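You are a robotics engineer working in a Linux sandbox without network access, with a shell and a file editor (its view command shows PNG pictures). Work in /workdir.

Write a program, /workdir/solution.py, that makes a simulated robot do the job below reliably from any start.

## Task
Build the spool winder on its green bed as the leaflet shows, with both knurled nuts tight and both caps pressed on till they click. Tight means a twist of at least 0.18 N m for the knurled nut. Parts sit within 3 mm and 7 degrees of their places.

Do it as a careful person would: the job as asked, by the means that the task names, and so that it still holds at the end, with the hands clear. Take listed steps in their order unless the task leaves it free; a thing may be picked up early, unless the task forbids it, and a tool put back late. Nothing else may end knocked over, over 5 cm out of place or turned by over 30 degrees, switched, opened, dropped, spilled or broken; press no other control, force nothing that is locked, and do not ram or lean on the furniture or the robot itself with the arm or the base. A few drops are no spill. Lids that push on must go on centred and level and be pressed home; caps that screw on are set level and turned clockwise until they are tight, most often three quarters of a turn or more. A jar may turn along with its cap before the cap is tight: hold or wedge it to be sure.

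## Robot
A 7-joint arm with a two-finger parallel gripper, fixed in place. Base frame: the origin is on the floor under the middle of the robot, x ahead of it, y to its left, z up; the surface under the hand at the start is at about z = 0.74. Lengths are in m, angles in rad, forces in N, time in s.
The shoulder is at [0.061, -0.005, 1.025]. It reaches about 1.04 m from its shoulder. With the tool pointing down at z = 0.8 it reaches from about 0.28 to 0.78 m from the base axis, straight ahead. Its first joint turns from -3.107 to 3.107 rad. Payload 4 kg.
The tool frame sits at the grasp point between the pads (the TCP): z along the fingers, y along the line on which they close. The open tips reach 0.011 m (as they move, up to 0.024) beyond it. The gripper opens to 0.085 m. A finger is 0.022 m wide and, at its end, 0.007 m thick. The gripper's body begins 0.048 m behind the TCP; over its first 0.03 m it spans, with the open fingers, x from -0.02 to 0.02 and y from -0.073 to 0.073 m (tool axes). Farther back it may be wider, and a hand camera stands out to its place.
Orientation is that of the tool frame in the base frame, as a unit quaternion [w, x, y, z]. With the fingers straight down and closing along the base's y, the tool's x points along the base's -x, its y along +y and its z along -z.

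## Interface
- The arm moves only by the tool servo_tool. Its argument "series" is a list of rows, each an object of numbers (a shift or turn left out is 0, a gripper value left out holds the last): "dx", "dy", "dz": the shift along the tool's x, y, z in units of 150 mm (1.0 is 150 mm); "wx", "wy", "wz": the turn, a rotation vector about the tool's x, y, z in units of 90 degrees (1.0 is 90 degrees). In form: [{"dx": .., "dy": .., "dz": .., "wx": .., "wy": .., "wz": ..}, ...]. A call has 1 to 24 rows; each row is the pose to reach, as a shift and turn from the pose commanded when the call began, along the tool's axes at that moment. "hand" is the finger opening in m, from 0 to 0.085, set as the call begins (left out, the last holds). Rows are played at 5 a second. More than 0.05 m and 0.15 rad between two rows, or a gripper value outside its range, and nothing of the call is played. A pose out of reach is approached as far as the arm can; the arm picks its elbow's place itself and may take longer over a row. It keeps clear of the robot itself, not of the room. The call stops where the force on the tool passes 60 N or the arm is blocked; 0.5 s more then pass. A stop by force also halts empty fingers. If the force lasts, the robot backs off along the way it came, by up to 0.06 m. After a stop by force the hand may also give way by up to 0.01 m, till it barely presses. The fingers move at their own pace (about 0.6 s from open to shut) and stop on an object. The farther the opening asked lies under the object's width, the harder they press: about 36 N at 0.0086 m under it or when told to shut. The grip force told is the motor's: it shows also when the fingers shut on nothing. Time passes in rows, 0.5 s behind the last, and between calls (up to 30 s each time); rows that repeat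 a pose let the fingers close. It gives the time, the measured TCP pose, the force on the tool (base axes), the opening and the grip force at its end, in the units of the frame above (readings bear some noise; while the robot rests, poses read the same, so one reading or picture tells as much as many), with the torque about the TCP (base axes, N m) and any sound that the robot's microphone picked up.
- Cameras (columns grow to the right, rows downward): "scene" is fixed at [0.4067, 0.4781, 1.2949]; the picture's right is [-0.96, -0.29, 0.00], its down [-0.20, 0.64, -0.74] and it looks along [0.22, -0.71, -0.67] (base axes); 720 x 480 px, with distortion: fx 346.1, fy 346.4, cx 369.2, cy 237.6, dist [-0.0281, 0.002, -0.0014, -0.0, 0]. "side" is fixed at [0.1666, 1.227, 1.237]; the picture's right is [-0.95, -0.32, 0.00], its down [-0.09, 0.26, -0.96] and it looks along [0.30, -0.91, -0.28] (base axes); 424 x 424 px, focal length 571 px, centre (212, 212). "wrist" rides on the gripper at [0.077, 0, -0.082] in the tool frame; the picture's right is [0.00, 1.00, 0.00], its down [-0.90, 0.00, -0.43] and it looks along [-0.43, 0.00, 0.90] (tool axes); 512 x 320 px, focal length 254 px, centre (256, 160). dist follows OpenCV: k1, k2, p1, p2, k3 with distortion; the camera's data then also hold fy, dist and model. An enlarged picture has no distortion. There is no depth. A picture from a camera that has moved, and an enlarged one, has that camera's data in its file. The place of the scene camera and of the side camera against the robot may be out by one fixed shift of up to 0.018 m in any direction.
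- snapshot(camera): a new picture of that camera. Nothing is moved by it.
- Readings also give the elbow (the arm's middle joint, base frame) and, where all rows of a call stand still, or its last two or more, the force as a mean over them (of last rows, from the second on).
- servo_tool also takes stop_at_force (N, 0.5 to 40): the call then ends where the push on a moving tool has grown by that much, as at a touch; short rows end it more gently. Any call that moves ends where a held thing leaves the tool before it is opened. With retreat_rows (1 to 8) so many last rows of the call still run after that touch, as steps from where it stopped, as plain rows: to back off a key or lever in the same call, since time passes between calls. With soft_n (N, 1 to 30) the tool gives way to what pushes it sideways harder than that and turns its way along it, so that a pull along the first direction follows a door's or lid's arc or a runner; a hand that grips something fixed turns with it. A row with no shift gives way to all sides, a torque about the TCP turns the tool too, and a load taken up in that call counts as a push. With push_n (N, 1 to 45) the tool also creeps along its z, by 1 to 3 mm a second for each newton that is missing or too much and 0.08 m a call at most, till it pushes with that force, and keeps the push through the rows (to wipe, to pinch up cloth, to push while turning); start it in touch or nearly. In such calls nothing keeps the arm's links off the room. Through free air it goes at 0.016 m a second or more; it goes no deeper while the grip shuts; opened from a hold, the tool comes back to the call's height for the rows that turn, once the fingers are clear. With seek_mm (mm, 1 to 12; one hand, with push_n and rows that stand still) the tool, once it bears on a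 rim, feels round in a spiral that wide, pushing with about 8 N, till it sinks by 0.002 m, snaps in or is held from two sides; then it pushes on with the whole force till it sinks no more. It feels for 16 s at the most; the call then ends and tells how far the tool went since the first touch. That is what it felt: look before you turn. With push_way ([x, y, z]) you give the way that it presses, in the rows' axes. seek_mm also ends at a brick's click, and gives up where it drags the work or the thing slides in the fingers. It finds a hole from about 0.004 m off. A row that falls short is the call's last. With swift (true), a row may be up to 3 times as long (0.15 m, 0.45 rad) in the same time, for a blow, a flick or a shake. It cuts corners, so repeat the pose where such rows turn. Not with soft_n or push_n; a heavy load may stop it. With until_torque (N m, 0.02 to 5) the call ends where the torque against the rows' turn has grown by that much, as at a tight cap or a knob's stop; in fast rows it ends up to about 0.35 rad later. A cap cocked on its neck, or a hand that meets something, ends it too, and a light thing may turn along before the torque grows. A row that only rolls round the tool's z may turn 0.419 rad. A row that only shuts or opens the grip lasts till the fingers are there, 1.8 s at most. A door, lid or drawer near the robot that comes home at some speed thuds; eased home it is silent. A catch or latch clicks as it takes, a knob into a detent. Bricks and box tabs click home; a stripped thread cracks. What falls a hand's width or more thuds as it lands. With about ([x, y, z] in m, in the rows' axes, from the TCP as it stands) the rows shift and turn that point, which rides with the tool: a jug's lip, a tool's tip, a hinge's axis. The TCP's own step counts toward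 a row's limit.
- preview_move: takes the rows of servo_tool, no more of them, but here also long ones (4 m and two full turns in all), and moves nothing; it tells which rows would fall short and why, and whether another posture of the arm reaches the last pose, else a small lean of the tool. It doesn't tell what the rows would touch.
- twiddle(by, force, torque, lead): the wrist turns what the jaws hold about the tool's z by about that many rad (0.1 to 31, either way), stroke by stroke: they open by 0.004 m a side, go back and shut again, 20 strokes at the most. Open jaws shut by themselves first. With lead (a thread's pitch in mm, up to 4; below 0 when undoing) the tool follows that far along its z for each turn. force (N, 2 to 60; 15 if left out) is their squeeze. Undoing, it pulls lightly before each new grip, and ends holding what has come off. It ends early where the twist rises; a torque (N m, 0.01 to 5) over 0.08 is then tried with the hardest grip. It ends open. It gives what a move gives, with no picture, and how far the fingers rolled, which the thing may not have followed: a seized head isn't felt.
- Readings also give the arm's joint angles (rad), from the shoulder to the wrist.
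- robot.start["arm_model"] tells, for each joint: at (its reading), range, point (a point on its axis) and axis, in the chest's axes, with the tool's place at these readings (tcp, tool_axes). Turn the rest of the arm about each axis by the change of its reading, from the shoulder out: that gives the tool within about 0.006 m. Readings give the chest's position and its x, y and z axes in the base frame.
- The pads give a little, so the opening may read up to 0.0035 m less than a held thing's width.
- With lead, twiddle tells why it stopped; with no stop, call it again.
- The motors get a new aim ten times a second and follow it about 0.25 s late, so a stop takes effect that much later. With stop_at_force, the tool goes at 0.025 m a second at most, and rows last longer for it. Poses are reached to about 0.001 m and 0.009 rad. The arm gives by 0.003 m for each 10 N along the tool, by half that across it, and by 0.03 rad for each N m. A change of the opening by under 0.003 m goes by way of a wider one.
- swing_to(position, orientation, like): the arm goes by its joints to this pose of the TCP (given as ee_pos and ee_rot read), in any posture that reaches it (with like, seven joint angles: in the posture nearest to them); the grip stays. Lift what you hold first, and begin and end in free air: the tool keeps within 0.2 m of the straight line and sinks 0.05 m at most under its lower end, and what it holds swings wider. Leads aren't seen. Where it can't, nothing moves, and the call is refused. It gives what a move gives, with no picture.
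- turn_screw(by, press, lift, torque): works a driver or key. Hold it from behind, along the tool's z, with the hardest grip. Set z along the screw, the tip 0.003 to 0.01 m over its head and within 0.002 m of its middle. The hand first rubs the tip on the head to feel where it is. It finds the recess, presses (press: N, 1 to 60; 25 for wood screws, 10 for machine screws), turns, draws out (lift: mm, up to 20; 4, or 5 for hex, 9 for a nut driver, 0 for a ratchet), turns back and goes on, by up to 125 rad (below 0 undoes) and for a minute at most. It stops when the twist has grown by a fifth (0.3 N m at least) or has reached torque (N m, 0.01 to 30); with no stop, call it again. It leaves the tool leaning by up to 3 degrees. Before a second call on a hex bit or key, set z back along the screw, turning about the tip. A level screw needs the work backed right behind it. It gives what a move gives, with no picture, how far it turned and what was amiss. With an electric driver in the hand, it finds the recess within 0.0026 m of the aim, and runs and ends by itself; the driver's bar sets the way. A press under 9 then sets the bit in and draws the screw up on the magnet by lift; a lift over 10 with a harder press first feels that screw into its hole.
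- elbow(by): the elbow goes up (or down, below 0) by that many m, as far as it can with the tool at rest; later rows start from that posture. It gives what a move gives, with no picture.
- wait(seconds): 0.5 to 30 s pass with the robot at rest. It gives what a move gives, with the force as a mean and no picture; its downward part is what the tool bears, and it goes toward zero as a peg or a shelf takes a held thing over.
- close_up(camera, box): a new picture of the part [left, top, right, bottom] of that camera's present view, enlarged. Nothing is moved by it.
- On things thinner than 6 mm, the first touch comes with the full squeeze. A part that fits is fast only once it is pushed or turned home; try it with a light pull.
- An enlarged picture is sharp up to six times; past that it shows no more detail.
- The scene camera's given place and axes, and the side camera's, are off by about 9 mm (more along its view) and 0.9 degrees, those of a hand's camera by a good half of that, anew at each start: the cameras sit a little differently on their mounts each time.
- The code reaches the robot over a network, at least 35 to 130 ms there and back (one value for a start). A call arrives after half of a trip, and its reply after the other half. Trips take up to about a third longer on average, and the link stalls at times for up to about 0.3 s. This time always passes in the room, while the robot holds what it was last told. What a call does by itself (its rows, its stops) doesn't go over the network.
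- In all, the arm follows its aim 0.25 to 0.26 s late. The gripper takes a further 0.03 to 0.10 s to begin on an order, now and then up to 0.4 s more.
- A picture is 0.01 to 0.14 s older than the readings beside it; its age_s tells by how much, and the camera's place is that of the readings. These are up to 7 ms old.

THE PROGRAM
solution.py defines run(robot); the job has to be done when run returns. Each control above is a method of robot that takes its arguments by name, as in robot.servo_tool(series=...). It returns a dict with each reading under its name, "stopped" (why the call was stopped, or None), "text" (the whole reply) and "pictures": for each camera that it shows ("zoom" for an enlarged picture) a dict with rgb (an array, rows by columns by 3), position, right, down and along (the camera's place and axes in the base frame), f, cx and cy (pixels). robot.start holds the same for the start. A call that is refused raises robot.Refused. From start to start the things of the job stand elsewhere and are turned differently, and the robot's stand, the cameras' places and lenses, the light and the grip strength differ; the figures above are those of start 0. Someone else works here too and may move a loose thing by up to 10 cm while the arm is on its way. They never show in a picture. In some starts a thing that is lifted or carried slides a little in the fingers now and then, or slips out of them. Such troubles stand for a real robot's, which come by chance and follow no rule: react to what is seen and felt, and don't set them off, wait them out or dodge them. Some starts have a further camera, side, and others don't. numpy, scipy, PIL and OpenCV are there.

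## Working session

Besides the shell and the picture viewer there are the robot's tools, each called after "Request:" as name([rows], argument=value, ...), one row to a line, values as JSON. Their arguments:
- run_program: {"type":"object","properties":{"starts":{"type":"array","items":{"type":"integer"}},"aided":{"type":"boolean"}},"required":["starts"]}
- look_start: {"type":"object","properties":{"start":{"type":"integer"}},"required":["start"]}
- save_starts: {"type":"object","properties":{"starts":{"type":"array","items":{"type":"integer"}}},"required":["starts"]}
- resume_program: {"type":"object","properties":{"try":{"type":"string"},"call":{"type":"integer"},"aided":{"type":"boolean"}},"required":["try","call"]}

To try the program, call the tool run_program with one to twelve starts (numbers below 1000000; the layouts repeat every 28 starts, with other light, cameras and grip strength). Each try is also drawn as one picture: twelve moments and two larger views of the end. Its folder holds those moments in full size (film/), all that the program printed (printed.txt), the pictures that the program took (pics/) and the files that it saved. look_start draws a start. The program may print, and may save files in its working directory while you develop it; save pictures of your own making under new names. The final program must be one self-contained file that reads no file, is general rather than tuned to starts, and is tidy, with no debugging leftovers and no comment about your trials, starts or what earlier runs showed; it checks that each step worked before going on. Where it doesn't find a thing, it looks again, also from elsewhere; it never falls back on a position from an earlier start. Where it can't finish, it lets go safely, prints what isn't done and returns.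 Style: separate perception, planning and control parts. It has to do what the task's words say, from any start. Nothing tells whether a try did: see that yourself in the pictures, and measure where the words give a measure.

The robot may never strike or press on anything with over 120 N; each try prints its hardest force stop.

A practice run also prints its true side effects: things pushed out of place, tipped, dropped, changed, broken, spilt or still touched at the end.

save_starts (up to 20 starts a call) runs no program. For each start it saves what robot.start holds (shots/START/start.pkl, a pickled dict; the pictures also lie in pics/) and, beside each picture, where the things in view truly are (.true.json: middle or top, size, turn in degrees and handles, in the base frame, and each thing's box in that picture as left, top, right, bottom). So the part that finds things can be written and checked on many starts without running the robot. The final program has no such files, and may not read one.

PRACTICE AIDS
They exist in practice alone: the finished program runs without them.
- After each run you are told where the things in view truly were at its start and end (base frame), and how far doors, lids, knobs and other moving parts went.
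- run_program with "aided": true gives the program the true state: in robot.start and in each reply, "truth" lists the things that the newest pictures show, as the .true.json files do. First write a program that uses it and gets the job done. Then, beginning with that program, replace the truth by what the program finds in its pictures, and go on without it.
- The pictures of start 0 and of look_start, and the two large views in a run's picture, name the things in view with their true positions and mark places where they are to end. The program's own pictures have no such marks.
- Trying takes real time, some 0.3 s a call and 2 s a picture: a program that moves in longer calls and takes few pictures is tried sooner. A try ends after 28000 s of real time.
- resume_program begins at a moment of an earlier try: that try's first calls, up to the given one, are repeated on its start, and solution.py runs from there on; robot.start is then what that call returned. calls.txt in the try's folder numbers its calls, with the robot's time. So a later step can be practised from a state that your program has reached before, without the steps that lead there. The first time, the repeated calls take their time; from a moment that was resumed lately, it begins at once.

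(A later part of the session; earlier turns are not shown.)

```bash
cd /workdir; awk '/===== knurled nut/{n++} n==1' runs/033_start4/log.txt | cut -c1-200 | grep -v "stopped in row" | tail -40; grep "END" runs/033_start4/log.txt
```

```text
[2482 #1027]   elbow 0.10686322340083468 [ 0.83  0.81  0.64  1.54 -0.55  0.97 -0.21]
[2484 #1028]    >> out of reach, approached as far as the arm can: row 1 [-0.1, 0.1, -0.6] 0.0249
[2491 #1030]   elbow -0.07986005098489285 [ 0.21  0.8  -0.45  1.51  0.41  0.92  2.13]
[2492 #1031]    >> out of reach, approached as far as the arm can: row 1 [0.0, 0.1, -1.1] 0.0249
[2494 #1032]  lowered [-2.29 -0.04 12.85] [-0.5  0.2  0.5]
[2511 #1033]    >> mean force: [-0.33, -0.24, 7.41] | the tool went since the first touch: [0.0022, 0.0019, 0.0] [2.3, 2.0, 6.5] 0.0249
[2522 #1037]  caught False 15.344553489720413 [0.2 0.3 0.2]
[2534 #1040]   elbow -0.07735245750398864 [ 0.21  0.79 -0.43  1.52  0.39  0.9   2.16]
[2535 #1041]    >> out of reach, approached as far as the arm can: row 1 [0.1, 0.1, -0.5] 0.0249
[2537 #1042]  lowered [ 1.06  1.74 12.74] [0.2 0.  0.5]
[2554 #1043]    >> mean force: [-0.22, -0.33, 7.52] | the tool went since the first touch: [-0.0004, 0.0008, -0.0001] [-4.6, -2.9, 11.0] 0.0249
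[2564 #1047]  caught False 15.43885723244287 [-0.9 -1.  -0.7]
[2577 #1050] TROUBLE its thread does not catch
[2577 #1051]   truth [([0.529, 0.24, 0.803], 132.0, 0), ([0.53, 0.236, 0.783], 171.0, 0)] tool [0.53 0.24 0.82]
[2579 #1052]  park [0.43 0.17 0.74] lean 0
[2587 #1055]   held knurled nut d [-0.19 -0.06 -0.48] [ 0.11 -0.1   0.  ] s0.93 err[-1  0 -1] y0 t1 0.0249
[2604 #1068]   measure knurled nut d [-0.43  0.02  0.  ] 0.0 s0.81 p0.90 err[0 1 0] y0 t0
[2605 #1069]  grasp heading -150 tilt 0 lean 0 [ 0.    0.   19.27]
[2610 #1072]   measure knurled nut d [ 0.   -0.07  0.  ] 0.0 s0.84 p0.96 err[0 0 0] y0 t0
[2614 #1076]   measure knurled nut d [-0.14  0.23  0.  ] -0.0 s0.83 p0.98 err[0 0 0] y0 t0
[2614 #1076]  gripped 0.0253 40.7 [ 0.5  0.5 -0.4]
[2624 #1079]   elbow -0.07647485601826952 [ 0.24  0.8  -0.4   1.5   0.36  0.92  2.09]
[2625 #1080]    >> out of reach, approached as far as the arm can: row 1 [-0.1, 0.0, -1.0] 0.0253
[2625 #1081]   held knurled nut d [-0.08 -0.06  0.11] [-0.03 -0.07 -0.  ] s0.89 err[0 0 0] y0 t0 0.0253
[2630 #1086]  lowered [ 0.5   0.07 12.84] [ 0.3  0.8 -0.1]
[2640 #1090]  caught False 14.549987199469316 [0.1 0.7 0.3]
[2655 #1094]  lowered [-0.07 -4.91 11.75] [-0.2 -0.1  0.2]
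[2672 #1095]    >> mean force: [-0.34, -0.02, 7.5] | the tool went since the first touch: [0.0004, -0.0004, -0.0001] [-1.4, 0.6, 7.7] 0.0252
[2682 #1099]  caught False 14.428859931645999 [-0.5  0.1 -0.3]
[2695 #1102]   elbow -0.08213428991672432 [ 0.2   0.8  -0.45  1.52  0.41  0.92  2.07]
[2696 #1103]    >> out of reach, approached as far as the arm can: row 1 [0.1, -0.2, 0.0] 0.0252
[2697 #1104]  lowered [-0.48 -4.2  11.84] [-0.2 -0.6  0.9]
[2714 #1105]    >> mean force: [-0.28, -0.21, 7.5] | the tool went since the first touch: [0.0001, -0.0005, 0.0] [2.3, 0.0, 7.0] 0.0252
[2725 #1109]  caught False 14.137381968856166 [ 0.7  0.1 -0.7]
[2737 #1112] TROUBLE its thread does not catch
[2737 #1113]   truth [([0.53, 0.233, 0.803], 127.0, 0), ([0.53, 0.236, 0.783], 171.0, 0)] tool [0.53 0.23 0.82]
[2737 #1113] FAILED knurled nut the knurled nut could not be fitted
[2740 #1114]  park [0.43 0.17 0.74] lean 0
[2747 #1117]   held knurled nut d [ 0.37 -0.02 -1.97] [0.05 0.17 0.  ] s0.94 err[-1  0 -3] y0 t1 0.0252
[2760 #1126] cpu 50
[4698 #1908] END large gear [ 1.  1. 39.] yaw 180 tilt 0
[4698 #1908] END medium gear [59.  1. 20.] yaw 29 tilt 0
[4698 #1908] END spindle gear [95.  1. 49.] yaw 30 tilt 0
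[4698 #1908] END gear bridge [47.  2. 32.] yaw -0 tilt 0
[4698 #1908] END spacer [143.   1.  20.] yaw -158 tilt 0
[4698 #1908] END spacer [-50.   1.  20.] yaw -91 tilt 0
[4698 #1908] END crank handle [24. -0. 76.] yaw -1 tilt 1
[4698 #1908] END bare spool [95. -0. 58.] yaw -87 tilt 0
[4698 #1908] END thread guide [67. 68. 46.] yaw -176 tilt 0
[4698 #1908] END cone disc [138.  61.  17.] yaw -116 tilt 0
[4698 #1908] END silk cone [137.  61.  59.] yaw 48 tilt 0
[4698 #1908] END knurled nut [144.   1.  43.] yaw -156 tilt 0
[4698 #1908] END knurled nut [-50.   1.  43.] yaw -99 tilt 0
[4698 #1908] END crank cap [ 1.  1. 74.] yaw 119 tilt 0
[4698 #1908] END spool cap [112.  43.  20.] yaw -70 tilt 88
```

```bash
cd /workdir; grep -n -B14 -A6 "refused" runs/033_start6/log.txt | cut -c1-200; grep -l "refused" runs/*/log.txt
```

```text
89-[403 #208]  gripped 0.0157 22.2 [-1.   0.7  0.1]
90-[412 #212]   held spindle gear d [-0.01  0.04 -0.03] [-0.01  0.09  0.18] s0.75 err[ 0 -1 -1] y0 t0 0.0157
91-[418 #217]    >> stopped in row 9: touch [3.9, 0.1, 0.1] 0.0157
92-[418 #217]  lowered [ 0.27  0.1  -0.19] [3.9 0.1 0.1]
93-[424 #222]   seated spindle gear d [-0.27 -0.02  1.51] -1.8 s0.77 p0.71 err[-1  0  1] y1 t0
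94-[424 #222] cpu 3
95-[424 #222] ===== spacer
96-[437 #226]   measure spacer d [-0.14  0.34  0.  ] -0.0 s0.84 p0.83 err[-1  1  0] y0 t0
97-[440 #227]  grasp heading 180 tilt 8 lean 0 [-0.28  0.   20.59]
98-[445 #230]   measure spacer d [ 0.01 -0.29  0.  ] -0.0 s0.53 p0.98 err[-1  0  0] y0 t0
99-[450 #235]   measure spacer d [ 0.   -0.34  0.  ] 0.0 s0.42 p1.00 err[-1  0  0] y0 t0
100-[450 #235]  gripped 0.0164 22.2 [0.6 0.  0.1]
101-[455 #237]    >> stopped in row 12: the held thing left the tool; the commanded pose is now the measured one [0.9, 1.5, -0.2] 0.0
102-[455 #237] DROP spacer [0.72 0.03 0.83]
103:[455 #237] TROUBLE the robot refused servo_tool: row 1 steps farther than a row can; nothing moved
104-[455 #238]   truth [([0.8, -0.021, 0.748], 130.0, 0), ([0.677, -0.181, 0.748], 125.0, 0)] tool [0.72 0.03 0.86]
105-[487 #256] STUDY spacer score 0.15 [739. 127. 756.] lean 42 err[-61 148   8] y0 t0
106-[511 #263]   elbow 0.08751003187094573 [ 0.58  0.58  0.61  1.76 -0.4   0.92 -1.59]
107-[513 #264]    >> out of reach, approached as far as the arm can: row 1 [-0.2, 0.0, -0.5] 0.0849
108-[541 #276] STUDY spacer score 0.66 [799. -21. 748.] lean 0 err[-1  0  0] y0 t0
109-[568 #282]   measure spacer d [-0.55  0.38  0.  ] -0.0 s0.81 p0.86 err[-1  0  0] y0 t0
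runs/025_start6/log.txt
runs/033_start6/log.txt
```

```bash
cd /workdir; cat src/40_planning.py
```

```text
# ---------------------------------------------------------------------------
# Planning: reach, clearance, routes and grasps
# ---------------------------------------------------------------------------

TOOL_DOWN = np.diag([-1.0, 1.0, -1.0])


def tool_axes(heading, tilt=0.0):
    """Fingers down, turned about the vertical, then tilted about their closing line toward the camera."""
    return about_z(heading) @ TOOL_DOWN @ turn([0, tilt, 0])


def heading_of(pose):
    return float(np.arctan2(-pose.R[0, 1], pose.R[1, 1]))


@lru_cache(maxsize=None)
def hand_balls(opening_mm):
    """Balls (x, y, z, radius in the tool's frame) that cover the hand and wrist."""
    opening = opening_mm * MM
    span = 0.061 + 0.12 * opening
    fingers = finger_boxes(opening)
    groups = [(box_surface(*box, 0.0056), 0.0) for box in fingers[:4]]
    groups += [(box_surface(*box, 0.011), 0.002) for box in fingers[4:]]
    groups += [(box_surface(*box, 0.015), 0.006) for box in (
        ((-0.016, -span, -0.095), (0.016, span, -0.054)), ((-0.058, -0.015, -0.116), (-0.038, 0.015, -0.080)),
        ((0.066, -0.018, -0.113), (0.100, 0.018, -0.082)), ((0.060, -0.043, -0.158), (0.085, 0.043, -0.137)))]
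    groups += [(np.outer(np.linspace(0.125, 0.27, 7), -UP), 0.046), (np.outer([0.31], -UP), 0.062)]
    return np.concatenate([np.c_[points, np.full(len(points), radius)] for points, radius in groups])


class Reach:
    """Which tool poses the arm takes with its elbow up, its joints clear of the stops and no two axes in line."""

    ROLL_LIMIT = 2.8

    def __init__(self, start):
        model = start["arm_model"]
        chest = Pose(start["chest position"], np.array(start["chest axes"]).T)
        points = chest(model["point"])
        self.shoulder, elbow, wrist = points[1], points[3], points[5]
        self.upper, self.fore = np.linalg.norm(elbow - self.shoulder), np.linalg.norm(wrist - elbow)
        self.hand = np.linalg.norm(chest(model["tcp"]) - wrist)
        self.fold_limit, self.bend_limit = model["range"][3][1], model["range"][5][1]

    def wrist(self, pose):
        return pose.p - self.hand * pose.R[:, 2]

    def bearing(self, point):
        return float(np.arctan2(*(point - self.shoulder)[1::-1]))

    def posture(self, pose):
        """The joint angles that reach a pose with the elbow up."""
        x, y, z = self.wrist(pose) - self.shoulder
        cosine = (x * x + y * y + z * z - self.upper ** 2 - self.fore ** 2) / (2 * self.upper * self.fore)
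        fold, bearing = math.acos(min(1, max(-1, cosine))), math.atan2(y, x)
        lean = math.atan2(math.hypot(x, y), z) - math.atan2(self.fore * math.sin(fold), self.upper + self.fore * math.cos(fold))
        hand = (about_z(bearing) @ turn([0, lean + fold, 0])).T @ pose.R
        return [bearing, lean, 0.0, fold, -math.atan2(hand[1, 2], hand[0, 2]), math.acos(min(1, max(-1, hand[2, 2]))),
                math.atan2(hand[2, 1], hand[2, 0])]

    def roll(self, pose):
        """The last joint's angle; it is 0 with the camera on the far side."""
        return self.posture(pose)[6]

    def allows(self, pose, spare=0.008):
        if np.linalg.norm(self.wrist(pose) - self.shoulder) > self.upper + self.fore - spare:
            return False
        _, lean, _, fold, twist, bend, roll = self.posture(pose)
        return (lean > 0.1 + 8 * spare and fold < self.fold_limit - 0.1 - 10 * spare and abs(twist) < 1.9 - 25 * spare
                and 0.15 + 10 * spare < bend < self.bend_limit - 10 * spare and abs(roll) < self.ROLL_LIMIT - 25 * spare)

    def between(self, a, b, shares):
        """Poses from a to b; the tool turns the way that keeps the last joint off its stops."""
        first, last = heading_of(a), heading_of(b)
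        sweep = (self.roll(b) - self.roll(a) + self.bearing(self.wrist(b)) - self.bearing(self.wrist(a)))
        sweep = last - first + 2 * np.pi * np.round((sweep - last + first) / (2 * np.pi))
        lean_a, lean_b = about_z(-first) @ a.R, about_z(-last) @ b.R
        change = rotvec(lean_b @ lean_a.T)
        return [Pose(a.p + s * (b.p - a.p), about_z(first + s * sweep) @ turn(s * change) @ lean_a) for s in shares]

    def steps(self, a, b, stride, twist):
        """The number of steps from a to b, of at most that stride and twist."""
        poses = self.between(a, b, np.linspace(0, 1, 5))
        angle = sum(np.linalg.norm(rotvec(q.R @ p.R.T)) for p, q in zip(poses, poses[1:]))
        return max(1, int(np.ceil(max(np.linalg.norm(b.p - a.p) / stride, angle / twist))))


def blocks_of(shape, pose):
    """Upright rounded boxes (x, y, yaw, half length, half width, rounding, top) that cover a shape."""
    blocks = []
    for solid in shape.solids:
        if solid.hole:
            continue
        x, y, top = pose([*solid.at, solid.top])
        half = np.abs(solid.rim).max(0)
        if pose.lean > 0.1:
            corners = pose(solid.corners)
            (x, y), (length, width), degrees = cv2.minAreaRect(corners[:, :2].astype(np.float32))
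            blocks.append((x, y, np.radians(degrees), length / 2, width / 2, 0, corners[:, 2].max()))
        elif solid.round or len(solid.rim) > 30 and abs(half[0] - half[1]) < 2 * MM:
            waist = solid.radius * (1 + solid.taper) / 2
            blocks.append((x, y, 0, 0, 0, max(waist, solid.radius * solid.taper), top))
            if solid.taper < 1:
                blocks.append((x, y, 0, 0, 0, solid.radius, top - (solid.top - solid.foot) / 2))
        else:
            blocks.append((x, y, pose.yaw, *half, 0, top))
    return blocks


class Space:
    """The room as the planner knows it: blocks for the kit, a distance field for the rest."""

    CRUISE = TABLE + np.array([0.09, 0.125, 0.165, 0.21])

    def __init__(self, reach, scene, *without):
        self.reach, self.surroundings = reach, scene.surroundings
        self.hub = scene.middle - [0.1, 0, 0]
        self.blocks = np.array([block for thing in scene.things(*without) for block in blocks_of(*thing)])

    def clearance(self, balls, pose):
        """The least gap between those balls, carried by the tool, and anything but the table."""
        points, radii = pose(balls[:, :3]), balls[:, 3]
        gap = min(0.05, (self.surroundings.distance(points) - radii).min())
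        lowest = (points[:, 2] - radii).min()
        reachable = np.linalg.norm(self.blocks[:, :2] - pose.p[:2], axis=1) - self.blocks[:, 3:6].sum(1) < 0.18
        blocks = self.blocks[reachable & (self.blocks[:, 6] > lowest - gap)]
        if len(blocks):
            low = points[:, 2] - radii < blocks[:, 6].max() + gap
            points, radii = points[low], radii[low]
            x, y, yaw, length, width, rounding, top = blocks.T[:, :, None]
            dx, dy, above = points[:, 0] - x, points[:, 1] - y, points[:, 2] - top
            along = np.abs(dx * np.cos(yaw) + dy * np.sin(yaw)) - length
            across = np.abs(dy * np.cos(yaw) - dx * np.sin(yaw)) - width
            aside = np.hypot(np.maximum(along, 0), np.maximum(across, 0)) - rounding
            aside = aside + np.minimum(np.maximum(along, across), 0)
            apart = np.where((aside > 0) & (above > 0), np.hypot(aside, above), np.maximum(aside, above))
            gap = min(gap, (apart - radii).min())
        return float(gap if lowest >= TABLE else min(gap, 0.0))

    def line_clearance(self, balls, a, b, stride=0.012):
        count = self.reach.steps(a, b, stride, 0.15)
        poses = self.reach.between(a, b, np.linspace(0, 1, count + 1))
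        if not all(self.reach.allows(pose, 0.002) for pose in poses[1:]):
            return -1.0
        return min(self.clearance(balls, pose) for pose in poses)

    def route(self, balls, start, goal):
        """Waypoints from start to goal, over the tops of loose parts and if need be by way of the hub."""
        wanted = min(0.015, self.clearance(balls, start) - 0.002, self.clearance(balls, goal) - 0.002)

        def raised(pose, height):
            lack = max(0, height - (pose(balls[:, :3])[:, 2] - balls[:, 3]).min())
            inward = unit(level(self.reach.shoulder - pose.p))
            lifts = (pose.shifted(lack * (UP + slant * inward)) for slant in (0, 0.15, 0.3, -0.3, 0.6, -0.6, 1, -1))
            return next((lifted for lifted in lifts if self.reach.allows(lifted, 0.004)), pose)

        def at_hub(pose, height):
            roll = np.clip(self.reach.roll(pose), -2.4, 2.4)
            return raised(Pose(self.hub, tool_axes(self.reach.bearing(self.hub) + np.pi + roll)), height)

        options = [[]] if np.linalg.norm(level(goal.p - start.p)) < 0.03 else []
        options += [[raised(start, z), raised(goal, z)] for z in self.CRUISE]
        options += [[raised(start, z), at_hub(start, z), at_hub(goal, z), raised(goal, z)] for z in self.CRUISE]
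        best, best_gap = None, -np.inf
        for via in options:
            gap, path = np.inf, [start, *via, goal]
            for a, b in zip(path, path[1:]):
                gap = min(gap, self.line_clearance(balls, a, b, 0.02))
                if gap <= best_gap:
                    break
            if gap > best_gap:
                best, best_gap = path[1:], gap
            if gap >= wanted:
                break
        return best if best_gap > min(0.0, wanted) else None


@dataclass(eq=False)
class Hold:
    """A part in the fingers; its poses are in the tool's frame."""

    kind: Kind
    grip: Grip
    pose: Pose
    seen: Pose = None            # the pose that pictures of the hand gave for it at first

    @property
    def tilt(self):
        return np.degrees(np.pi - self.pose.lean)

    @property
    def balls(self):
        skin = self.pose(self.kind.shape.skin)
        return np.c_[skin, np.zeros(len(skin))]

    @property
    def secure(self):
        """Whether the part's middle plane lies well within the pads."""
        heights = np.arange(self.grip.span[0] + 0.5, self.grip.span[1])
        x, _, z = self.pose(MM * (np.outer(heights, UP) + [self.grip.x, 0, 0])).T
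        depth = tip_reach(self.grip.width * MM) - z
        return np.sum((np.abs(x) < 0.0092) & (depth > 0.001) & (depth < 0.035)) >= 3

    def fouls(self, opening, tool=Pose()):
        """Whether the hand, moved by `tool` from where it holds the part, would touch it."""
        balls = hand_balls(round(opening / MM))
        points = (self.pose.inverse() @ tool)(balls[:, :3])
        return any(solid.contains(points, -balls[:, 3] - MM).any() for solid in self.kind.shape.solids if not solid.hole)

    @property
    def way(self):
        """The direction, square to the part's axis and in its frame, in which the fingers point."""
        return unit(level(self.pose.R[2] + 1e-3 * self.pose.R[0]))

    def setting_down(self):
        """The part's pose on a floor at the origin, with the hand clear of the floor.

        It stands if it can; else it leans, toward -x, so that it will rock upright; else it lies.
        """
        kind, balls = self.kind, hand_balls(round(self.grip.released / MM))
        on_side = np.array([-UP, -np.cross(UP, self.way), -self.way])
        tilt = np.radians(self.tilt)
        for lean in [*np.linspace(0, kind.steady(self.way), 0 if kind.topples or self.grip.endwise else 5), np.pi / 2, tilt]:
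            axes = turn([0, np.pi / 2 - lean, 0]) @ on_side
            pose = Pose(-level(axes @ kind.shape.middle) - (kind.shape.hull @ axes[2]).min() * UP, axes)
            if abs(tilt - lean) < 1 and ((pose @ self.pose.inverse())(balls[:, :3])[:, 2] - balls[:, 3]).min() > 0.5 * MM:
                break
        return pose


@dataclass(eq=False)
class Grasp:
    """The tool's pose for taking a part, the pose before it, and the hold that will come of it."""

    tool: Pose
    hover: Pose
    hold: Hold
    sway: np.ndarray             # the tool's lean along its closing line, to which the pads will turn the part

    def unlike(self, other):
        return np.linalg.norm(rotvec(other.tool.R.T @ self.tool.R))


@dataclass(eq=False)
class Place:
    """The poses in which a part may be put down, and from how high it is lowered straight into them."""

    poses: list
    rise: float
    most_tilt: float = 180.0
    roll: float = 0.0            # the last joint's best angle there
    makeshifts: tuple = ()       # poses that will do till the part is taken afresh


ANY_YAW = np.radians(np.arange(0, 360, 10))


def meshing_yaw(gear, spot, neighbour):
    """A yaw at which a gear at `spot` has its teeth in its neighbour's gaps."""
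    line = np.arctan2(*(spot - neighbour.pose.p)[1::-1])
    return line + np.pi + (np.pi - neighbour.kind.teeth * (neighbour.pose.yaw - line)) / gear.teeth


def place_of(seat, scene):
    kind = seat.kind
    spot = scene.bed(np.array([seat.x, seat.y, BED_TOP + seat.z]) * MM)
    gears = [part for part in scene.built if part.kind.teeth]
    first = meshing_yaw(kind, spot, gears[-1]) if kind.teeth and gears else scene.bed.yaw
    yaws = first + 2 * np.pi * np.arange(kind.symmetry) / kind.symmetry if kind.symmetry else ANY_YAW
    return Place([Pose(spot, about_z(yaw)) for yaw in yaws], (seat.entry - seat.z + 4) * MM, kind.most_tilt,
                 2.4 if seat.fastening == "screw" else 0.0,
                 tuple(Pose(spot, about_z(yaw)) for yaw in ANY_YAW if kind.topples))


def plan_release(space, hold, place):
    """The cost and the pose of the best way to put a held part in a place; no pose if there is none."""
    best = (np.inf, None)
    if place is None or hold.tilt > place.most_tilt + 5:
        return best
    balls, to_tool = hand_balls(round(hold.grip.released / MM)), hold.pose.inverse()
    options = [(extra + (30 if place.roll else 3) * abs(space.reach.roll(goal @ to_tool) - place.roll), goal)
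               for extra, goals in ((0, place.poses), (70, place.makeshifts)) for goal in goals]
    for cost, goal in sorted(options, key=lambda option: option[0]):
        tool = goal @ to_tool
        above = tool.shifted((place.rise + 0.005) * UP)
        if cost < best[0] and space.reach.allows(tool) and space.reach.allows(above):
            gap = space.line_clearance(balls, above, tool, 0.02)
            cost += 60 * max(0, 1 - gap / 0.006) ** 2
            if gap > 0.0005 and cost < best[0]:
                best = (cost, goal)
    return best


def plan_parking(space, hold):
    """A pose on the bare table near the hub where a held part can be left and taken afresh, or None.

    A part that cannot be stood up is laid crosswise, with room for the hand to come at it from its top end.
    """
    pose = hold.setting_down()
    corners, lying = pose(hold.kind.shape.hull), pose.lean > 1
    patch = box_surface((*corners.min(0)[:2], 0.004), (*corners.max(0)[:2], 0.005), 0.01)
    balls = np.c_[patch, np.zeros(len(patch))]
    yaws = np.radians([90, -90, 65, -65, 115, -115]) if lying else ANY_YAW
    next_tool = Pose([-0.015, 0, 0.025], tool_axes(np.pi, np.radians(52 * lying)))
    spots = space.hub + box_surface((-0.1, -0.3, 0), (0.2, 0.3, 1e-6), 0.02)[::2]
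    spots = spots[np.argsort(np.linalg.norm(spots - space.hub, axis=1))]

    def suits(frame, room):
        return (space.surroundings.is_bare(frame(patch)) and space.clearance(balls, frame) > room
                and all(space.reach.allows((frame @ next_tool).shifted(height * UP)) for height in (0, 0.07))
                and (not lying or room < 0.01 or space.clearance(hand_balls(45), frame @ next_tool) > 0.005))

    for room in (0.035, 0.02, 0.008):
        for spot in spots:
            if space.clearance(np.array([[0, 0, 0.004, 0]]), Pose(spot)) > room:
                frames = [Pose(spot, about_z(yaw)) for yaw in yaws]
                goal = plan_release(space, hold, Place([frame @ pose for frame in frames if suits(frame, room)], 0.03))[1]
                if goal is not None:
                    return goal
    return None


def pad_spot(opening, tilt):
    """The point of the tool that is level with the lowest finger corner, under the middle of the grip."""
    lean, half, height = abs(tilt), 0.011, 0.007
    along_tip = min(height / max(np.tan(lean), 1e-9), 2 * half / np.cos(lean) - height * np.tan(lean))
    inward = (along_tip - height * np.tan(lean)) / 2
    corner = np.array([-half, 0, tip_reach(opening)])
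    return (corner + inward * np.array([np.cos(lean), 0, np.sin(lean)])) * [1 if tilt >= 0 else -1, 1, 1]


def closing_lines(part, grip):
    """The directions, none of them steep, in which the pads may close on a part, each with its cost."""
    axis = part.pose.R[:, 2]
    first = part.pose.R[:, 0] if grip.closing else unit(np.cross(UP, axis) + [0, 1e-6, 0])
    angles = [angle + side for angle in grip.closing for side in (0, 180)] or range(0, 360, 15)
    lines = [(axis, 0), (-axis, 0)] if grip.endwise else [(turn(axis * np.radians(a)) @ first, 0) for a in angles]
    if len(grip.closing) == 1 and abs(lines[0][0][2]) > 0.1:
        lines += [(turn(unit(np.cross(line, level(line))) * min(abs(np.arcsin(line[2])), np.radians(most))) @ line, 2 * most)
                  for line, _ in lines for most in (12, 24, 36)]
    return [(line, cost + 100 * abs(line[2])) for line, cost in lines if abs(line[2]) < 0.55]


def grasps_of(part):
    """Each way to take a part, with a cost that grows as the tool leans or is off the part's middle."""
    kind = part.kind
    tilts = (0, 8, -8, 16, -16, 24, -24, 32, -32, 40, 48) + (() if part.upright else (-40, -48, 52, 56))
    for grip_cost, grip in kind.rated_grips:
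        touch = part.pose(np.array([grip.x, 0, np.mean(grip.span)]) * MM)
        usual = np.mean(grip.span) - grip.floor
        depths = (usual,) + (2.5,) * (grip.floor < 0) if part.upright else (9, 6.5, 5, 3.5, 2.5)
        sways = (0, 3, -3, 6, -6) if part.upright and len(grip.closing) == 1 else (0,)
        for (line, cost), depth, tilt, offset, sway in product(closing_lines(part, grip), depths, tilts,
                                                               (0, 4, -4, 8, -8), sways):
            cost += grip_cost + abs(tilt) + 5 * abs(sway) + 0.8 * offset ** 2 + 5 * (depths[0] - depth)
            yield cost, partial(grasp_of, part, grip, touch, line, depth * MM, np.radians(tilt), offset * MM, sway)


def grasp_of(part, grip, touch, line, depth, tilt, offset, sway):
    """The grasp that closes along a line on the point `touch`, with the finger tips that much deeper."""
    down = unit(line * line[2] - UP)
    across = np.cross(line, down)
    axes = np.stack([across, line, down], 1) @ turn([0, tilt, 0])
    spot = touch + depth * down
    square = Pose(spot + offset * across - axes @ pad_spot(grip.width * MM, tilt), axes)
    aside = -np.radians(sway) * across
    tool = square.leaned(aside, spot)
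    rise = unit(UP - tool.R[:, 2])
    hover = tool.shifted(rise / rise[2] * max(0.07, part.hull[:, 2].max() - spot[2] + 0.03))
    return Grasp(tool, hover, Hold(part.kind, grip, square.inverse() @ part.pose), aside)


def parking_cost(hold):
    """The cost of going by way of the table; it grows with the lean in which the part is left, most if it will topple."""
    kind, lean = hold.kind, hold.setting_down().lean
    will_topple = (kind.topples or lean > kind.steady(hold.way) + 0.01) and abs(lean - np.pi / 2) > 0.01
    return (200 if kind.stand else 60) + 200 * lean + 300 * will_topple


def plan_grasp(space, part, place, habit=None, failed=()):
    """The best grasp of a part that is bound for a place, or None. The space is without the part.

    It keeps to the grasp `habit` where that costs little, and away from those that `failed`.
    """
    reach, best = space.reach, (np.inf, None)
    for cost, make in sorted(grasps_of(part), key=lambda option: option[0]):
        if cost >= best[0]:
            break
        grasp = make()
        hold, opening = grasp.hold, grasp.hold.grip.approach
        cost += 2 * abs(reach.roll(grasp.tool)) + sum(40 * (grasp.unlike(other) < 0.5) for other in failed)
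        cost += 0 if habit is None else min(20, 40 * grasp.unlike(habit))
        if (cost >= best[0] or not hold.secure
                or not all(map(reach.allows, (grasp.tool, grasp.hover, grasp.tool.shifted(0.025 * UP))))):
            continue
        if place is None or hold.tilt > place.most_tilt + 5:
            cost, detour = cost + parking_cost(hold), 0
        else:
            detour = parking_cost(hold)
        balls = hand_balls(round(opening / MM))
        gap = space.clearance(balls, grasp.tool) if cost < best[0] else 0
        way_in = (grasp.tool.inverse() @ grasp.hover).p
        if (gap <= 0.001 or cost + 100 * max(0, 1 - gap / 0.007) ** 2 >= best[0]
                or any(hold.fouls(opening, Pose(share * way_in)) for share in (0, 0.1, 0.2, 0.35, 0.5))
                or hold.fouls(hold.grip.width * MM + 0.007)):
            continue
        gap = min(gap, space.line_clearance(balls, grasp.hover, grasp.tool))
        cost += 100 * max(0, 1 - gap / 0.007) ** 2
        if gap > 0.001 and cost < best[0]:
            cost += min(detour, plan_release(space, hold, place)[0])
            if cost < best[0]:
                best = (cost, grasp)
    return best[1]


def crown_of(part):
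    """The point at which shut finger tips, lowered over a part's middle, come to bear on it."""
    column = part.middle + np.array(list(product((-6, 0, 6), (-6, 0, 6), range(-40, 60)))) * MM
    inside = part.kind.shape.contains(part.pose.inverse()(column))
    return np.r_[part.middle[:2], column[inside, 2].max(initial=part.middle[2])]


def plan_drag(space, part):
    """How to draw a hemmed-in part into the open under the shut finger tips. The space is without the part.

    Returns the tool's pose on the part and its shift, or None if no shift gains room.
    """
    crown, grip, skin = crown_of(part), part.kind.grips[0], part.pose(part.kind.shape.skin)
    body = np.c_[skin - crown + 2 * MM * UP, np.zeros(len(skin))]
    least_gap = min(space.clearance(body, Pose(crown)), 0.0) - 0.5 * MM

    def room(shift):
        tcp, hand = part.middle + shift + (tip_reach(grip.approach) + 0.002) * UP, hand_balls(round(grip.approach / MM))
        gaps = [space.clearance(hand, Pose(tcp, tool_axes(heading))) for heading in ANY_YAW[::4]]
        return np.clip(gaps, -0.015, 0.006).mean() - 0.03 * np.linalg.norm(shift)

    shifts = []
    for bearing in ANY_YAW[::2]:
        way = (distance * about_z(bearing)[:, 0] for distance in np.arange(0.005, 0.081, 0.005))
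        shifts += list(takewhile(lambda shift: space.clearance(body, Pose(crown + shift)) > least_gap, way))[2::3]
    shifts = sorted((shift for shift in shifts if room(shift) > room(0 * UP)), key=room, reverse=True)
    gap = partial(space.line_clearance, hand_balls(0))
    for wanted, tilt in product((MM, -3 * MM), np.radians([0, 20, -20])):
        edge = Pose([0.009 * np.sign(tilt), 0, -tip_reach(0)])
        tools = [Pose(crown, tool_axes(heading, tilt)) @ edge for heading in ANY_YAW[::2]]
        tools = [tool for tool in tools if gap(tool.shifted(0.08 * UP), tool) > wanted
                 and not Hold(part.kind, grip, tool.shifted(0.004 * UP).inverse() @ part.pose).fouls(0)]
        for shift in shifts if tools else ():
            tool = max(tools, key=lambda tool: gap(tool, tool.shifted(shift)))
            if gap(tool, tool.shifted(shift)) > wanted:
                return tool, shift
    return None
```

```bash
cd /workdir; cat src/32_fitting.py; sed -n 140,277p src/34_finding.py
```

```text
def resting(pose):
    """A placement for fit_edges: the shift in x and y of a shape from that pose, and its turn about the vertical."""
    return lambda x, view: view.camera.inverse() @ pose.nudged([x[0], x[1], 0, 0, 0, x[2]])


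def fit_resting(shape, view, pose, spread, reaches, hide=None):
    """Shift and turn a shape on its support till it lies on edges; its pose and the share of it that was seen."""
    x, share = fit_edges(shape, [view], resting(pose), np.zeros(3), [spread, spread, 0.1], reaches, hide)
    return pose.nudged([x[0], x[1], 0, 0, 0, x[2]]), share


def slide_to_edges(shape, view, pose, reach, hide=None):
    """Shift a shape sideways, by up to `reach`, to where its outline best lies on edges."""
    placed = view.camera.inverse() @ pose
    points, pixels, normals = view.outline(shape, placed, hide)
    if len(points) < 12:
        return pose, 0.0
    middle = pose(points).mean(0)
    shift, merit = view.best_shift(pixels, normals, reach * view.f / np.linalg.norm(middle - view.camera.p))
    return pose.shifted(view.on_plane(view.project(middle) + shift, middle[2]) - middle), merit


def fit_standing(kind, view, guess, reach, yaw_doubt=np.pi, hide=None):
    """The pose of a part near `guess`, at the same height and lean, and the share of its outline that was seen."""
    period = 2 * np.pi / (kind.teeth or kind.symmetry or 1)
    stride = min(period / 6, 0.003 / kind.shape.radius)
    span = min(yaw_doubt, period / 2) if kind.symmetry else 0
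    turns = np.arange(-np.floor(span / stride), np.floor(span / stride) + 0.5) * stride
    tries = [slide_to_edges(kind.shape, view, guess.turned(angle), reach, hide) for angle in turns]
    pose, share = max((fit_resting(kind.shape, view, pose, 0.003, (8, 5, 3, 2.5), hide)
                       for pose, _ in sorted(tries, key=lambda t: -t[1])[:2]), key=lambda fit: fit[1])
    if kind.detail and yaw_doubt > period / 4:
        pose = yaw_by_detail(kind, view, pose)
    return pose, share


def yaw_by_detail(kind, view, pose):
    """Turn an upright part to where its telling detail best lies on edges; a gear turns by whole teeth."""
    turns = np.arange(0, 2 * np.pi / kind.symmetry - 1e-6, 2 * np.pi / (kind.teeth or 72))
    merits = np.array([slide_to_edges(kind.detail, view, pose.turned(angle), 0.6 * MM)[1] for angle in turns])
    pose = pose.turned(turns[merits.argmax()]) if merits.max() > 1.05 * merits[0] else pose
    return pose if kind.teeth else Pose(pose.p, fit_resting(kind.detail, view, pose, 0.001, (4, 3, 2))[0].R)


def fit_seated(kind, view, seat, hide=None):
    """The pose of a part that is on its pin but may stand higher than `seat`, and the share that was seen."""
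    def fit(height, sag):
        def place(x, _):
            return view.camera.inverse() @ seat.nudged([*x[:3], 0, 0, x[3]]) @ Pose(R=turn([0, sag, 0]))

        slack = 0.0004 + 0.01 * sag
        return fit_edges(kind.shape, [view], place, [0, 0, height, 0], [slack, slack, 0.003, 0.05], (8, 5, 3, 2.5), hide)

    x, share = max((fit(height * MM, sag) for height in (0, 4, 9) for sag in {0.0, kind.sag}), key=lambda fit: fit[1])
    pose = seat.nudged([*x[:3], 0, 0, x[3]])
    return (yaw_by_detail(kind, view, pose) if kind.detail else pose), share


def fit_held(kind, view, held):
    """The pose of a part in the fingers (tool frame), which may have slid or swung from `held`."""
    pivot = np.array([0, 0, tip_reach(view.opening) - 0.006])
    to_camera = view.camera.inverse() @ view.tool

    def pose(x):
        swing = Pose(pivot + x[:3], turn([x[3], x[4], 0])) @ Pose(-pivot)
        return swing @ held @ Pose(R=about_z(x[5]))

    spreads = [0.003, 0.0005, 0.003, 0.01, 0.1, 0.05]
    x, share = fit_edges(kind.shape, [view], lambda x, _: to_camera @ pose(x), np.zeros(6), spreads,
                         (12, 8, 5, 3, 2.5))
    return pose(x), share


def calibrate(views, bed):
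    """The camera's true seat on the hand, and the bed's pose, from pictures of the bed."""
    def mount(x):
        return Pose(x[:3], turn(x[3:6]))

    def bed_pose(x):
        return bed.nudged(np.r_[x[6:9], 0, 0, x[9]])

    def place(x, view):
        return (view.given @ mount(x)).inverse() @ bed_pose(x)

    spread = np.array([0.004] * 3 + [0.008] * 3 + [0.01, 0.01, 0.0005, 0.03])
    sightings = []
    for view in views:
        points, pixels, normals = view.outline(BED, place(np.zeros(10), view))
        shift, _ = view.best_shift(pixels, normals, 0.06 * view.f)
        sightings.append((view, points.mean(0), view.pixels(place(np.zeros(10), view)(points.mean(0))) + shift))

    def misses(scaled):
        x = scaled * spread
        return np.r_[np.concatenate([(v.pixels(place(x, v)(point)) - seen) / 3 for v, point, seen in sightings]), scaled]

    x = least_squares(misses, np.zeros(10), loss="soft_l1").x * spread
    x, _ = fit_edges(BED, views, place, x, spread, (12, 8, 5))
    x[8] = 0.0
    x, share = fit_edges(BED_MARKS, views, place, x, spread, (5, 4, 3, 2, 2))
    return mount(x), bed_pose(x), share


    LEAFLET_SLOPE, LEAFLET_HALF_WIDTH = 1.38, 0.28

    def __init__(self, middle):
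        self.corner = middle - [0.3, 0.6, 0]
        self.height = np.full((150, 240), self.LEVELS)
        self.spots = self.corner + np.stack([*np.indices(self.height.shape), 0 * self.height], 2) * self.CELL
        self.behind_bed = np.abs(self.spots[0, :, 1] - middle[1]) < self.LEAFLET_HALF_WIDTH
        self.field = None

    def carve(self, view):
        """Free the space along every ray that ends on the bare table."""
        bare = np.zeros(view.size, bool)
        for patch in blobs(ndimage.binary_opening(view.shows(["table"])), 600):
            bare[tuple(patch.T)] = True
        for step in range(self.LEVELS):
            cells = np.argwhere(self.height > step)
            pixels = view.project(self.spots[tuple(cells.T)] + step * self.CELL * UP)
            inside = view.inside(pixels)
            self.height[tuple(cells[inside][bare[tuple(np.round(pixels[inside]).astype(int).T)]].T)] = step
        self.field = None

    def exempt(self, bodies):
        """Free the ground under things whose shapes are known."""
        mask = np.zeros(self.height.shape, np.uint8)
        for corners in bodies:
            cells = np.round((corners - self.corner) / self.CELL)[:, 1::-1].astype(np.int32)
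            cv2.fillConvexPoly(mask, cv2.convexHull(cells), 1)
        self.height[widened(mask, 1.5)] = 0
        self.field = None

    def is_bare(self, points):
        return not ndimage.map_coordinates(self.height, ((points - self.corner) / self.CELL).T[:2], order=0,
                                           cval=self.LEVELS).any()

    def relief(self):
        """The heights without specks. Nothing tall stands between the robot and bare table; the leaflet leans back."""
        height = ndimage.grey_opening(self.height, 2)
        bare, rows = height == 0, np.arange(len(height))[:, None]
        height = np.where(rows < bare.argmax(0), np.minimum(height, self.LEVELS // 3), height)
        run = rows - (rows * bare).max(0)
        ramp = np.ceil(run * self.LEAFLET_SLOPE * self.CELL[0] / self.CELL[2]).astype(int) + 1
        return np.where((run > 0) & self.behind_bed, np.minimum(height, ramp), height)

    def distance(self, points):
        if self.field is None:
            height = self.relief()[..., None]
            free = (np.arange(self.LEVELS) > height) | (height == 0)
            self.field = ndimage.distance_transform_edt(free, self.CELL).astype(np.float32)
        return ndimage.map_coordinates(self.field, ((points - self.corner) / self.CELL).T, order=1, mode="nearest")


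class Scene:
    """What is known of the table: the bed, the parts on it and off it, and the surroundings."""

    def __init__(self, bed):
        self.bed, self.middle = bed, bed(BED_MIDDLE)
        self.loose, self.built, self.stands = [], [], {}
        self.surroundings = Surroundings(self.middle)
        self.surroundings.exempt(BED.bodies(bed))

    def things(self, *without):
        """The shape and pose of each known thing but those parts."""
        parts = [(part.kind.shape, part.pose) for part in self.loose + self.built if part not in without]
        return [(BED, self.bed), *self.stands.items(), *parts]

    def lacks(self, kind):
        return sum(part.kind is kind for part in self.loose + self.built) < sum(seat.kind is kind for seat in LEAFLET)

    def is_over_bed(self, point):
        return PLATE.contains(level(self.bed.inverse()(point)), -0.01)

    def could_bear(self, part):
        """Whether there is anything as high as the part's lowest point for it to rest on."""
        return part.hull[:, 2].min() - TABLE < (0.08 if self.is_over_bed(part.middle) else 0.02)

    def add(self, part):
        self.loose.insert(0, part)
        self.surroundings.exempt(part.kind.shape.bodies(part.pose))
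        if part.upright and part.kind.stand and part.kind.stand not in self.stands:
            self.stands[part.kind.stand] = pose = part.pose.shifted(-part.kind.rest * MM * UP)
            self.surroundings.exempt(part.kind.stand.bodies(pose))

    def unexplained(self, view):
        """The pixels that neither the fingers nor known things take up."""
        bodies = [body for shape, pose in self.things() if shape not in self.stands for body in shape.bodies(pose)]
        return view.clear & ~view.cover(bodies, 2)

    def forget_missing(self, view):
        """Drop the loose parts in whose place the picture shows the table's colour and no outline."""
        bare = view.shows(["table"])
        for part in list(self.loose):
            if (view.inside(view.project(part.hull)).all() and bare[view.cover(part.painted)].mean() > 0.75
                    and fit_resting(part.kind.shape, view, part.pose, 0.002, (3, 2))[1] < 0.5):
                self.loose.remove(part)

    def votes(self, view, kind):
        """For each pixel, how much it speaks for (1) or against (-1) an unknown part of that kind being there."""
        known = [(part.kind.paints, part.painted) for part in self.loose + self.built]
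        known += [(("tan", "brown"), stand.bodies(pose)) for stand, pose in self.stands.items()]
        known += [(("white",), BED_PINS.bodies(self.bed))]
        alike = view.cover([body for paints, bodies in known if set(paints) & set(kind.paints) for body in bodies], 3)
        screened = view.cover([body for _, bodies in known for body in bodies])
        return np.select([alike | ~view.clear, view.shows(kind.paints), screened], [0, 1, -0.3], -1).astype(np.float32)

    def stray_patches(self, view, kind):
        """The middles (pixels) of patches of a kind's paint that no known thing accounts for and that fit its size."""
        middles = []
        for patch in blobs(ndimage.binary_closing(ndimage.binary_opening(self.votes(view, kind) > 0, np.ones((2, 2)))), 12):
            spot = view.on_plane(patch.mean(0), TABLE + 0.02)
            areas = [view.cover(Part(kind, Pose(spot, turn([lean, 0, 0]))).painted).sum() for lean in (0, np.pi / 2)]
            if (0.2 * min(areas) < len(patch) < 3 * max(areas) and view.inside(patch, 0).mean() > 0.98
                    and self.surroundings.distance(spot[None] + 0.1 * UP)[0] > 0):
                middles.append(patch.mean(0))
        return middles

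    def hider(self, *without):
        """A test for which points the known things hide from an eye."""
        def hide(points, eye):
            rays = points[:, None] + unit(eye - points)[:, None] * np.arange(2, 110, 2.5)[:, None] * MM
            low, high = rays.min((0, 1)), rays.max((0, 1))
            hidden = np.zeros(len(points), bool)
            for shape, pose in self.things(*without):
                if np.linalg.norm(level(np.clip(pose.p, low, high) - pose.p)) < shape.radius:
                    hidden |= shape.contains(pose.inverse()(rays)).any(1)
            return hidden

        return hide

    def filler(self):
        """A test for which points lie well inside the table or a known thing."""
        def solid(points):
            inside = [shape.contains(pose.inverse()(points), 1.5 * MM) & shape.contains(pose.inverse()(points + 1.5 * MM * UP))
                      for shape, pose in self.things()]
            return np.any(inside, 0) | (points[:, 2] < TABLE - 2 * MM)

        return solid
```

```bash
cd /workdir; cat dev/devtools.py | head -220; cat dev/drop_run.py dev/exp.sh dev/build.sh dev/ed.py
```

```text
import pickle, time
LOG=[]; VERBOSE=[False]; CLOCK=[0.0]; NCALL=[0]; TRUTH={}
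np.set_printoptions(precision=2,suppress=True,linewidth=200)
def dev(*a):
    with open('log.txt','a') as f: print('[%d #%d]'%(CLOCK[0],NCALL[0]),*a,file=f)
def dev_reply(r):
    CLOCK[0]=r['clock']
    known=('clock','ee_pos','ee_rot','ft_force','moment','grip_width','grip_force','joint angles','elbow:','joints allow','chest ','hardest press','stops so far')
    if not VERBOSE[0] and 'went since' not in r['text']: known+=('mean force',)
    extra=[l for l in r['text'].split('\n') if not l.startswith(known)]
    if extra: dev('   >>',' | '.join(extra).replace('the force on the tool changed by as much as was asked; the commanded pose now lies on the row\'s line, as far along as the tool got','touch'),r['ft_force'],r['grip_width'])
def dev_view(tag,view,shape=None,pose=None,**kw):
    im=np.ascontiguousarray(view.rgb[...,::-1]).copy()
    if shape is not None:
        for p in view.outline(shape,view.camera.inverse()@pose)[1]: cv2.circle(im,(int(p[0]*16),int(p[1]*16)),10,(0,255,0),-1,cv2.LINE_AA,4)
    cv2.putText(im,'#%d %s'%(NCALL[0],tag),(4,16),0,0.55,(0,0,255),1,cv2.LINE_AA)
    cv2.imwrite('v%04d.jpg'%NCALL[0],im,[cv2.IMWRITE_JPEG_QUALITY,85])
    pickle.dump(dict(tag=tag,n=NCALL[0],cam=(view.camera.p,view.camera.R),given=(view.given.p,view.given.R),tool=(view.tool.p,view.tool.R),opening=view.opening,pose=None if pose is None else (pose.p,pose.R),**kw),open('v%04d.pkl'%NCALL[0],'wb'))
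def dev_pose(p): return '%s rot %s'%(p.p*1e3,np.degrees(rotvec(p.R)))
class Counting:
    def __init__(s,r): s.r=r; s.start=r.start; s.Refused=r.Refused
    def __getattr__(s,n):
        f=getattr(s.r,n)
        def call(**k):
            out=f(**k); NCALL[0]+=1
            for t in out.get('truth',[]) or []: TRUTH.setdefault(t['name'],[]).append(t)
            return out
        return call
def _names(): 
    g=globals(); out={}
    for k,v in g.items():
        if k[0].isupper() and (isinstance(v,type) and v.__module__==g['__name__'] or isinstance(v,(Kind,Shape))): out[id(v)]=k
    for i,s in enumerate(LEAFLET): out[id(s)]='LEAFLET[%d]'%i
    return out
def dev_save(job): dev_pickle('ck_%04d.pkl'%NCALL[0],(job,NCALL[0]))
def dev_pickle(path,obj):
    names=_names()
    class P(pickle.Pickler):
        def persistent_id(s,o):
            if isinstance(o,Counting): return 'ROBOT'
            if type(o).__name__=='S': return 'None'
            return names.get(id(o))
    with open(path,'wb') as f: P(f).dump(obj)
def dev_unpickle(path,robot=None):
    class U(pickle.Unpickler):
        def persistent_load(s,k): return robot if k=='ROBOT' else eval(k,globals())
    return U(open(path,'rb')).load()
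def dev_load(robot):
    if robot.start['clock']<1: return None
    job,NCALL[0]=dev_unpickle('/workdir/dev/resume.pkl',robot)
    job.arm.note(robot.start); job.arm.aim=job.arm.tool
    return job
NOTES=[]
def dev_note(*a): NOTES.append(' '.join(a))
def dev_true(kind,p):
    ts=[t for t in TRUTH.get(kind.name,[])[-2 if kind in (NUT,SPACER) else -1:]]
    if not ts: return None
    return min(ts,key=lambda t:np.linalg.norm(np.array(t['centre'][:2])-p[:2]))
def dev_err(kind,pose):
    m=Part(kind,pose).middle; t=dev_true(kind,m)
    if t is None: return ''
    per=360/(kind.symmetry or 1)
    return 'err%s y%.0f t%.0f'%(np.round((m-t['centre'])*1e3).astype(int),wrap(np.degrees(pose.yaw)-t['yaw'],per) if kind.symmetry else 0,t['tilt'])
def dev_identified(view,hint,part):
    dev('id',hint.kind.name,'%.2f'%hint.score,hint.middle[:2],NOTES,'->',part and part.kind.name,dev_err(part.kind,part.pose) if part else ''); NOTES.clear()
    dev_view('id '+(part.kind.name if part else 'none'),view,part and part.kind.shape,part and part.pose,f=view.f,tint=view.tint,spot=hint.middle)
def dev_measured(tag,view,part,pose,share,paint=0):
    dev(' ',tag,part.kind.name,'d',(pose.p-part.pose.p)*1e3,'%.1f'%np.degrees(wrap(pose.yaw-part.pose.yaw)),'s%.2f p%.2f'%(share,paint),dev_err(part.kind,pose))
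    dev_view(tag,view,part.kind.shape,pose,f=view.f,tint=view.tint,kind=part.kind.name)
def dev_compare(scene):
    dev('FOUND',len(scene.loose),'lacks',[k.name for k in KINDS if scene.lacks(k)])
    h=scene.surroundings.relief(); im=cv2.applyColorMap((np.sqrt(h/50)*255).astype(np.uint8),cv2.COLORMAP_JET)
    im=cv2.resize(im,None,fx=3,fy=3,interpolation=cv2.INTER_NEAREST)
    for shape,pose in scene.things():
        for b in shape.bodies(pose): cv2.polylines(im,[cv2.convexHull((((b-scene.surroundings.corner)/0.005)[:,1::-1]*3+1).astype(np.int32))],True,(255,255,255))
    cv2.imwrite('map.png',im[::-1,::-1])
def dev_held(arm,view,seen,share,slide,change):
    h=arm.hold
    dev('  held',h.kind.name,'d',slide*1e3,np.degrees(rotvec(change.R)),'s%.2f'%share,dev_err(h.kind,arm.load),arm.opening)
    dev_view('held',view,h.kind.shape,arm.tool@seen,f=view.f,tint=view.tint,kind=h.kind.name,truth=dev_true(h.kind,arm.load.p))
def dev_studied(arm,part,views,line,scene):
    dev('STUDY',part.kind.name,'score %.2f'%part.score,np.round(part.middle*1e3),'lean %.0f'%np.degrees(part.pose.lean),dev_err(part.kind,part.pose))
    ims=[]
    for v in views:
        im=np.ascontiguousarray(v.rgb[...,::-1]).copy()
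        for p in v.outline(part.kind.shape,v.camera.inverse()@part.pose,scene.hider())[1]: cv2.circle(im,(int(p[0]*16),int(p[1]*16)),10,(0,255,0),-1,cv2.LINE_AA,4)
        ims.append(im)
    cv2.imwrite('study%04d.jpg'%NCALL[0],np.hstack(ims))
    dev_pickle('study%04d.pkl'%NCALL[0],dict(kind=part.kind,views=[dict(pic=dict(right=v.given.R[:,0],down=v.given.R[:,1],along=v.given.R[:,2],position=v.given.p,f=v.f,cx=v.centre[0]+.5,cy=v.centre[1]+.5,rgb=v.rgb),mount=arm.mount,tool=v.tool,opening=v.opening,tint=v.tint) for v in views],line=line,things=(scene.bed,scene.loose,scene.built,scene.stands),pose=part.pose,truth=dev_true(part.kind,part.middle)))
def dev_end(handler):
    if 'truth' not in handler.arm.robot.start: return
    r=handler.arm.robot.snapshot(camera='wrist'); bed=handler.scene.bed
    for t in r['truth']:
        if any(t['name']==k.name for k in KINDS): dev('END',t['name'],np.round(bed.inverse()(t['centre'])*1e3),'yaw %.0f'%wrap(t['yaw']-np.degrees(bed.yaw),360),'tilt',t['tilt'])
import os, json
HOOK=json.load(open('/workdir/dev/hook.json')) if os.path.exists('/workdir/dev/hook.json') else {}
DROPPED=set(); _travel=Arm.travel
def _dropping(arm,space,goal):
    h=arm.hold
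    if h is not None and h.kind.name in HOOK.get('drop',{}) and h.kind.name not in DROPPED:
        DROPPED.add(h.kind.name); rng=np.random.default_rng(int(arm.tool.p[0]*1e6)); path=space.route(arm.balls,arm.aim,goal)
        poses=[]; last=arm.aim
        for g in path:
            n=arm.reach.steps(last,g,0.02,0.09); poses+=arm.reach.between(last,g,np.arange(1,n+1)/n); last=g
        lo,hi=HOOK['drop'][h.kind.name]; k=max(1,min(len(poses)-1,int(rng.uniform(lo,hi)*len(poses))))
        arm.play(poses[:k]); dev('DROP',h.kind.name,arm.load.p); arm.play((poses[k:]+[last]*3)[:5],hand=min(0.085,arm.opening+0.012)); arm.play(poses[k+5:]+[last]*4,hand=0.0); arm.check_grip()
    return _travel(arm,space,goal)
if HOOK.get('drop'): Arm.travel=_dropping
def dev_truth(arm,kind):
    if 'truth' not in arm.robot.start: return
    r=arm.robot.snapshot(camera='scene'); dev('  truth',[(t['centre'],t['yaw'],t['tilt']) for t in r['truth'] if t['name']==kind.name],'tool',arm.tool.p)
def run(robot):
    import traceback
    robot = Counting(robot)
    handler = dev_load(robot)
    if handler is None:
        arm = Arm(robot); scout = Scout(arm); scout.find_bed(); scout.survey(); dev_compare(scout.scene)
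        handler = Handler(arm, scout)
    Step.MOST_MOVES=HOOK.get('moves',14); fails=0
    for i,seat in list(enumerate(LEAFLET))[HOOK.get('first',len(handler.scene.built)):HOOK.get('last',15)]:
        if i in HOOK.get('skip',[]): continue
        dev_save(handler); dev('=====', seat.kind.name); t0=time.process_time()
        try:
            Step(handler, seat).carry_out()
        except Exception as e:
            dev('FAILED',seat.kind.name,traceback.format_exc()[-700:] if not isinstance(e,Trouble) else e); fails+=1
            if fails>2 or not isinstance(e,Trouble): break
            try: handler.clear()
            except Trouble: break
        dev('cpu %.0f'%(time.process_time()-t0))
    withdraw(handler); dev_end(handler)
#!/bin/bash
# append an experimental run() (stdin) to the built solution
cd /workdir; dev/build.sh; cat >> solution.py
#!/bin/bash
cd /workdir
if [ "$1" = final ]; then cat src/*.py | grep -v '# DEV$' > solution.py
else cat src/*.py > solution.py; echo >> solution.py; cat dev/devtools.py >> solution.py; fi
python3 -c "import runpy; runpy.run_path('solution.py')"
def sub(f,a,b,n=1):
    f='/workdir/src/'+f if '/' not in f else f
    s=open(f).read(); assert a in s,(f,a); open(f,'w').write(s.replace(a,b,n))
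def between(f,a,b,new):
    f='/workdir/src/'+f; s=open(f).read(); i=s.index(a); j=s.index(b,i) if b else len(s); open(f,'w').write(s[:i]+new+s[j:])
```

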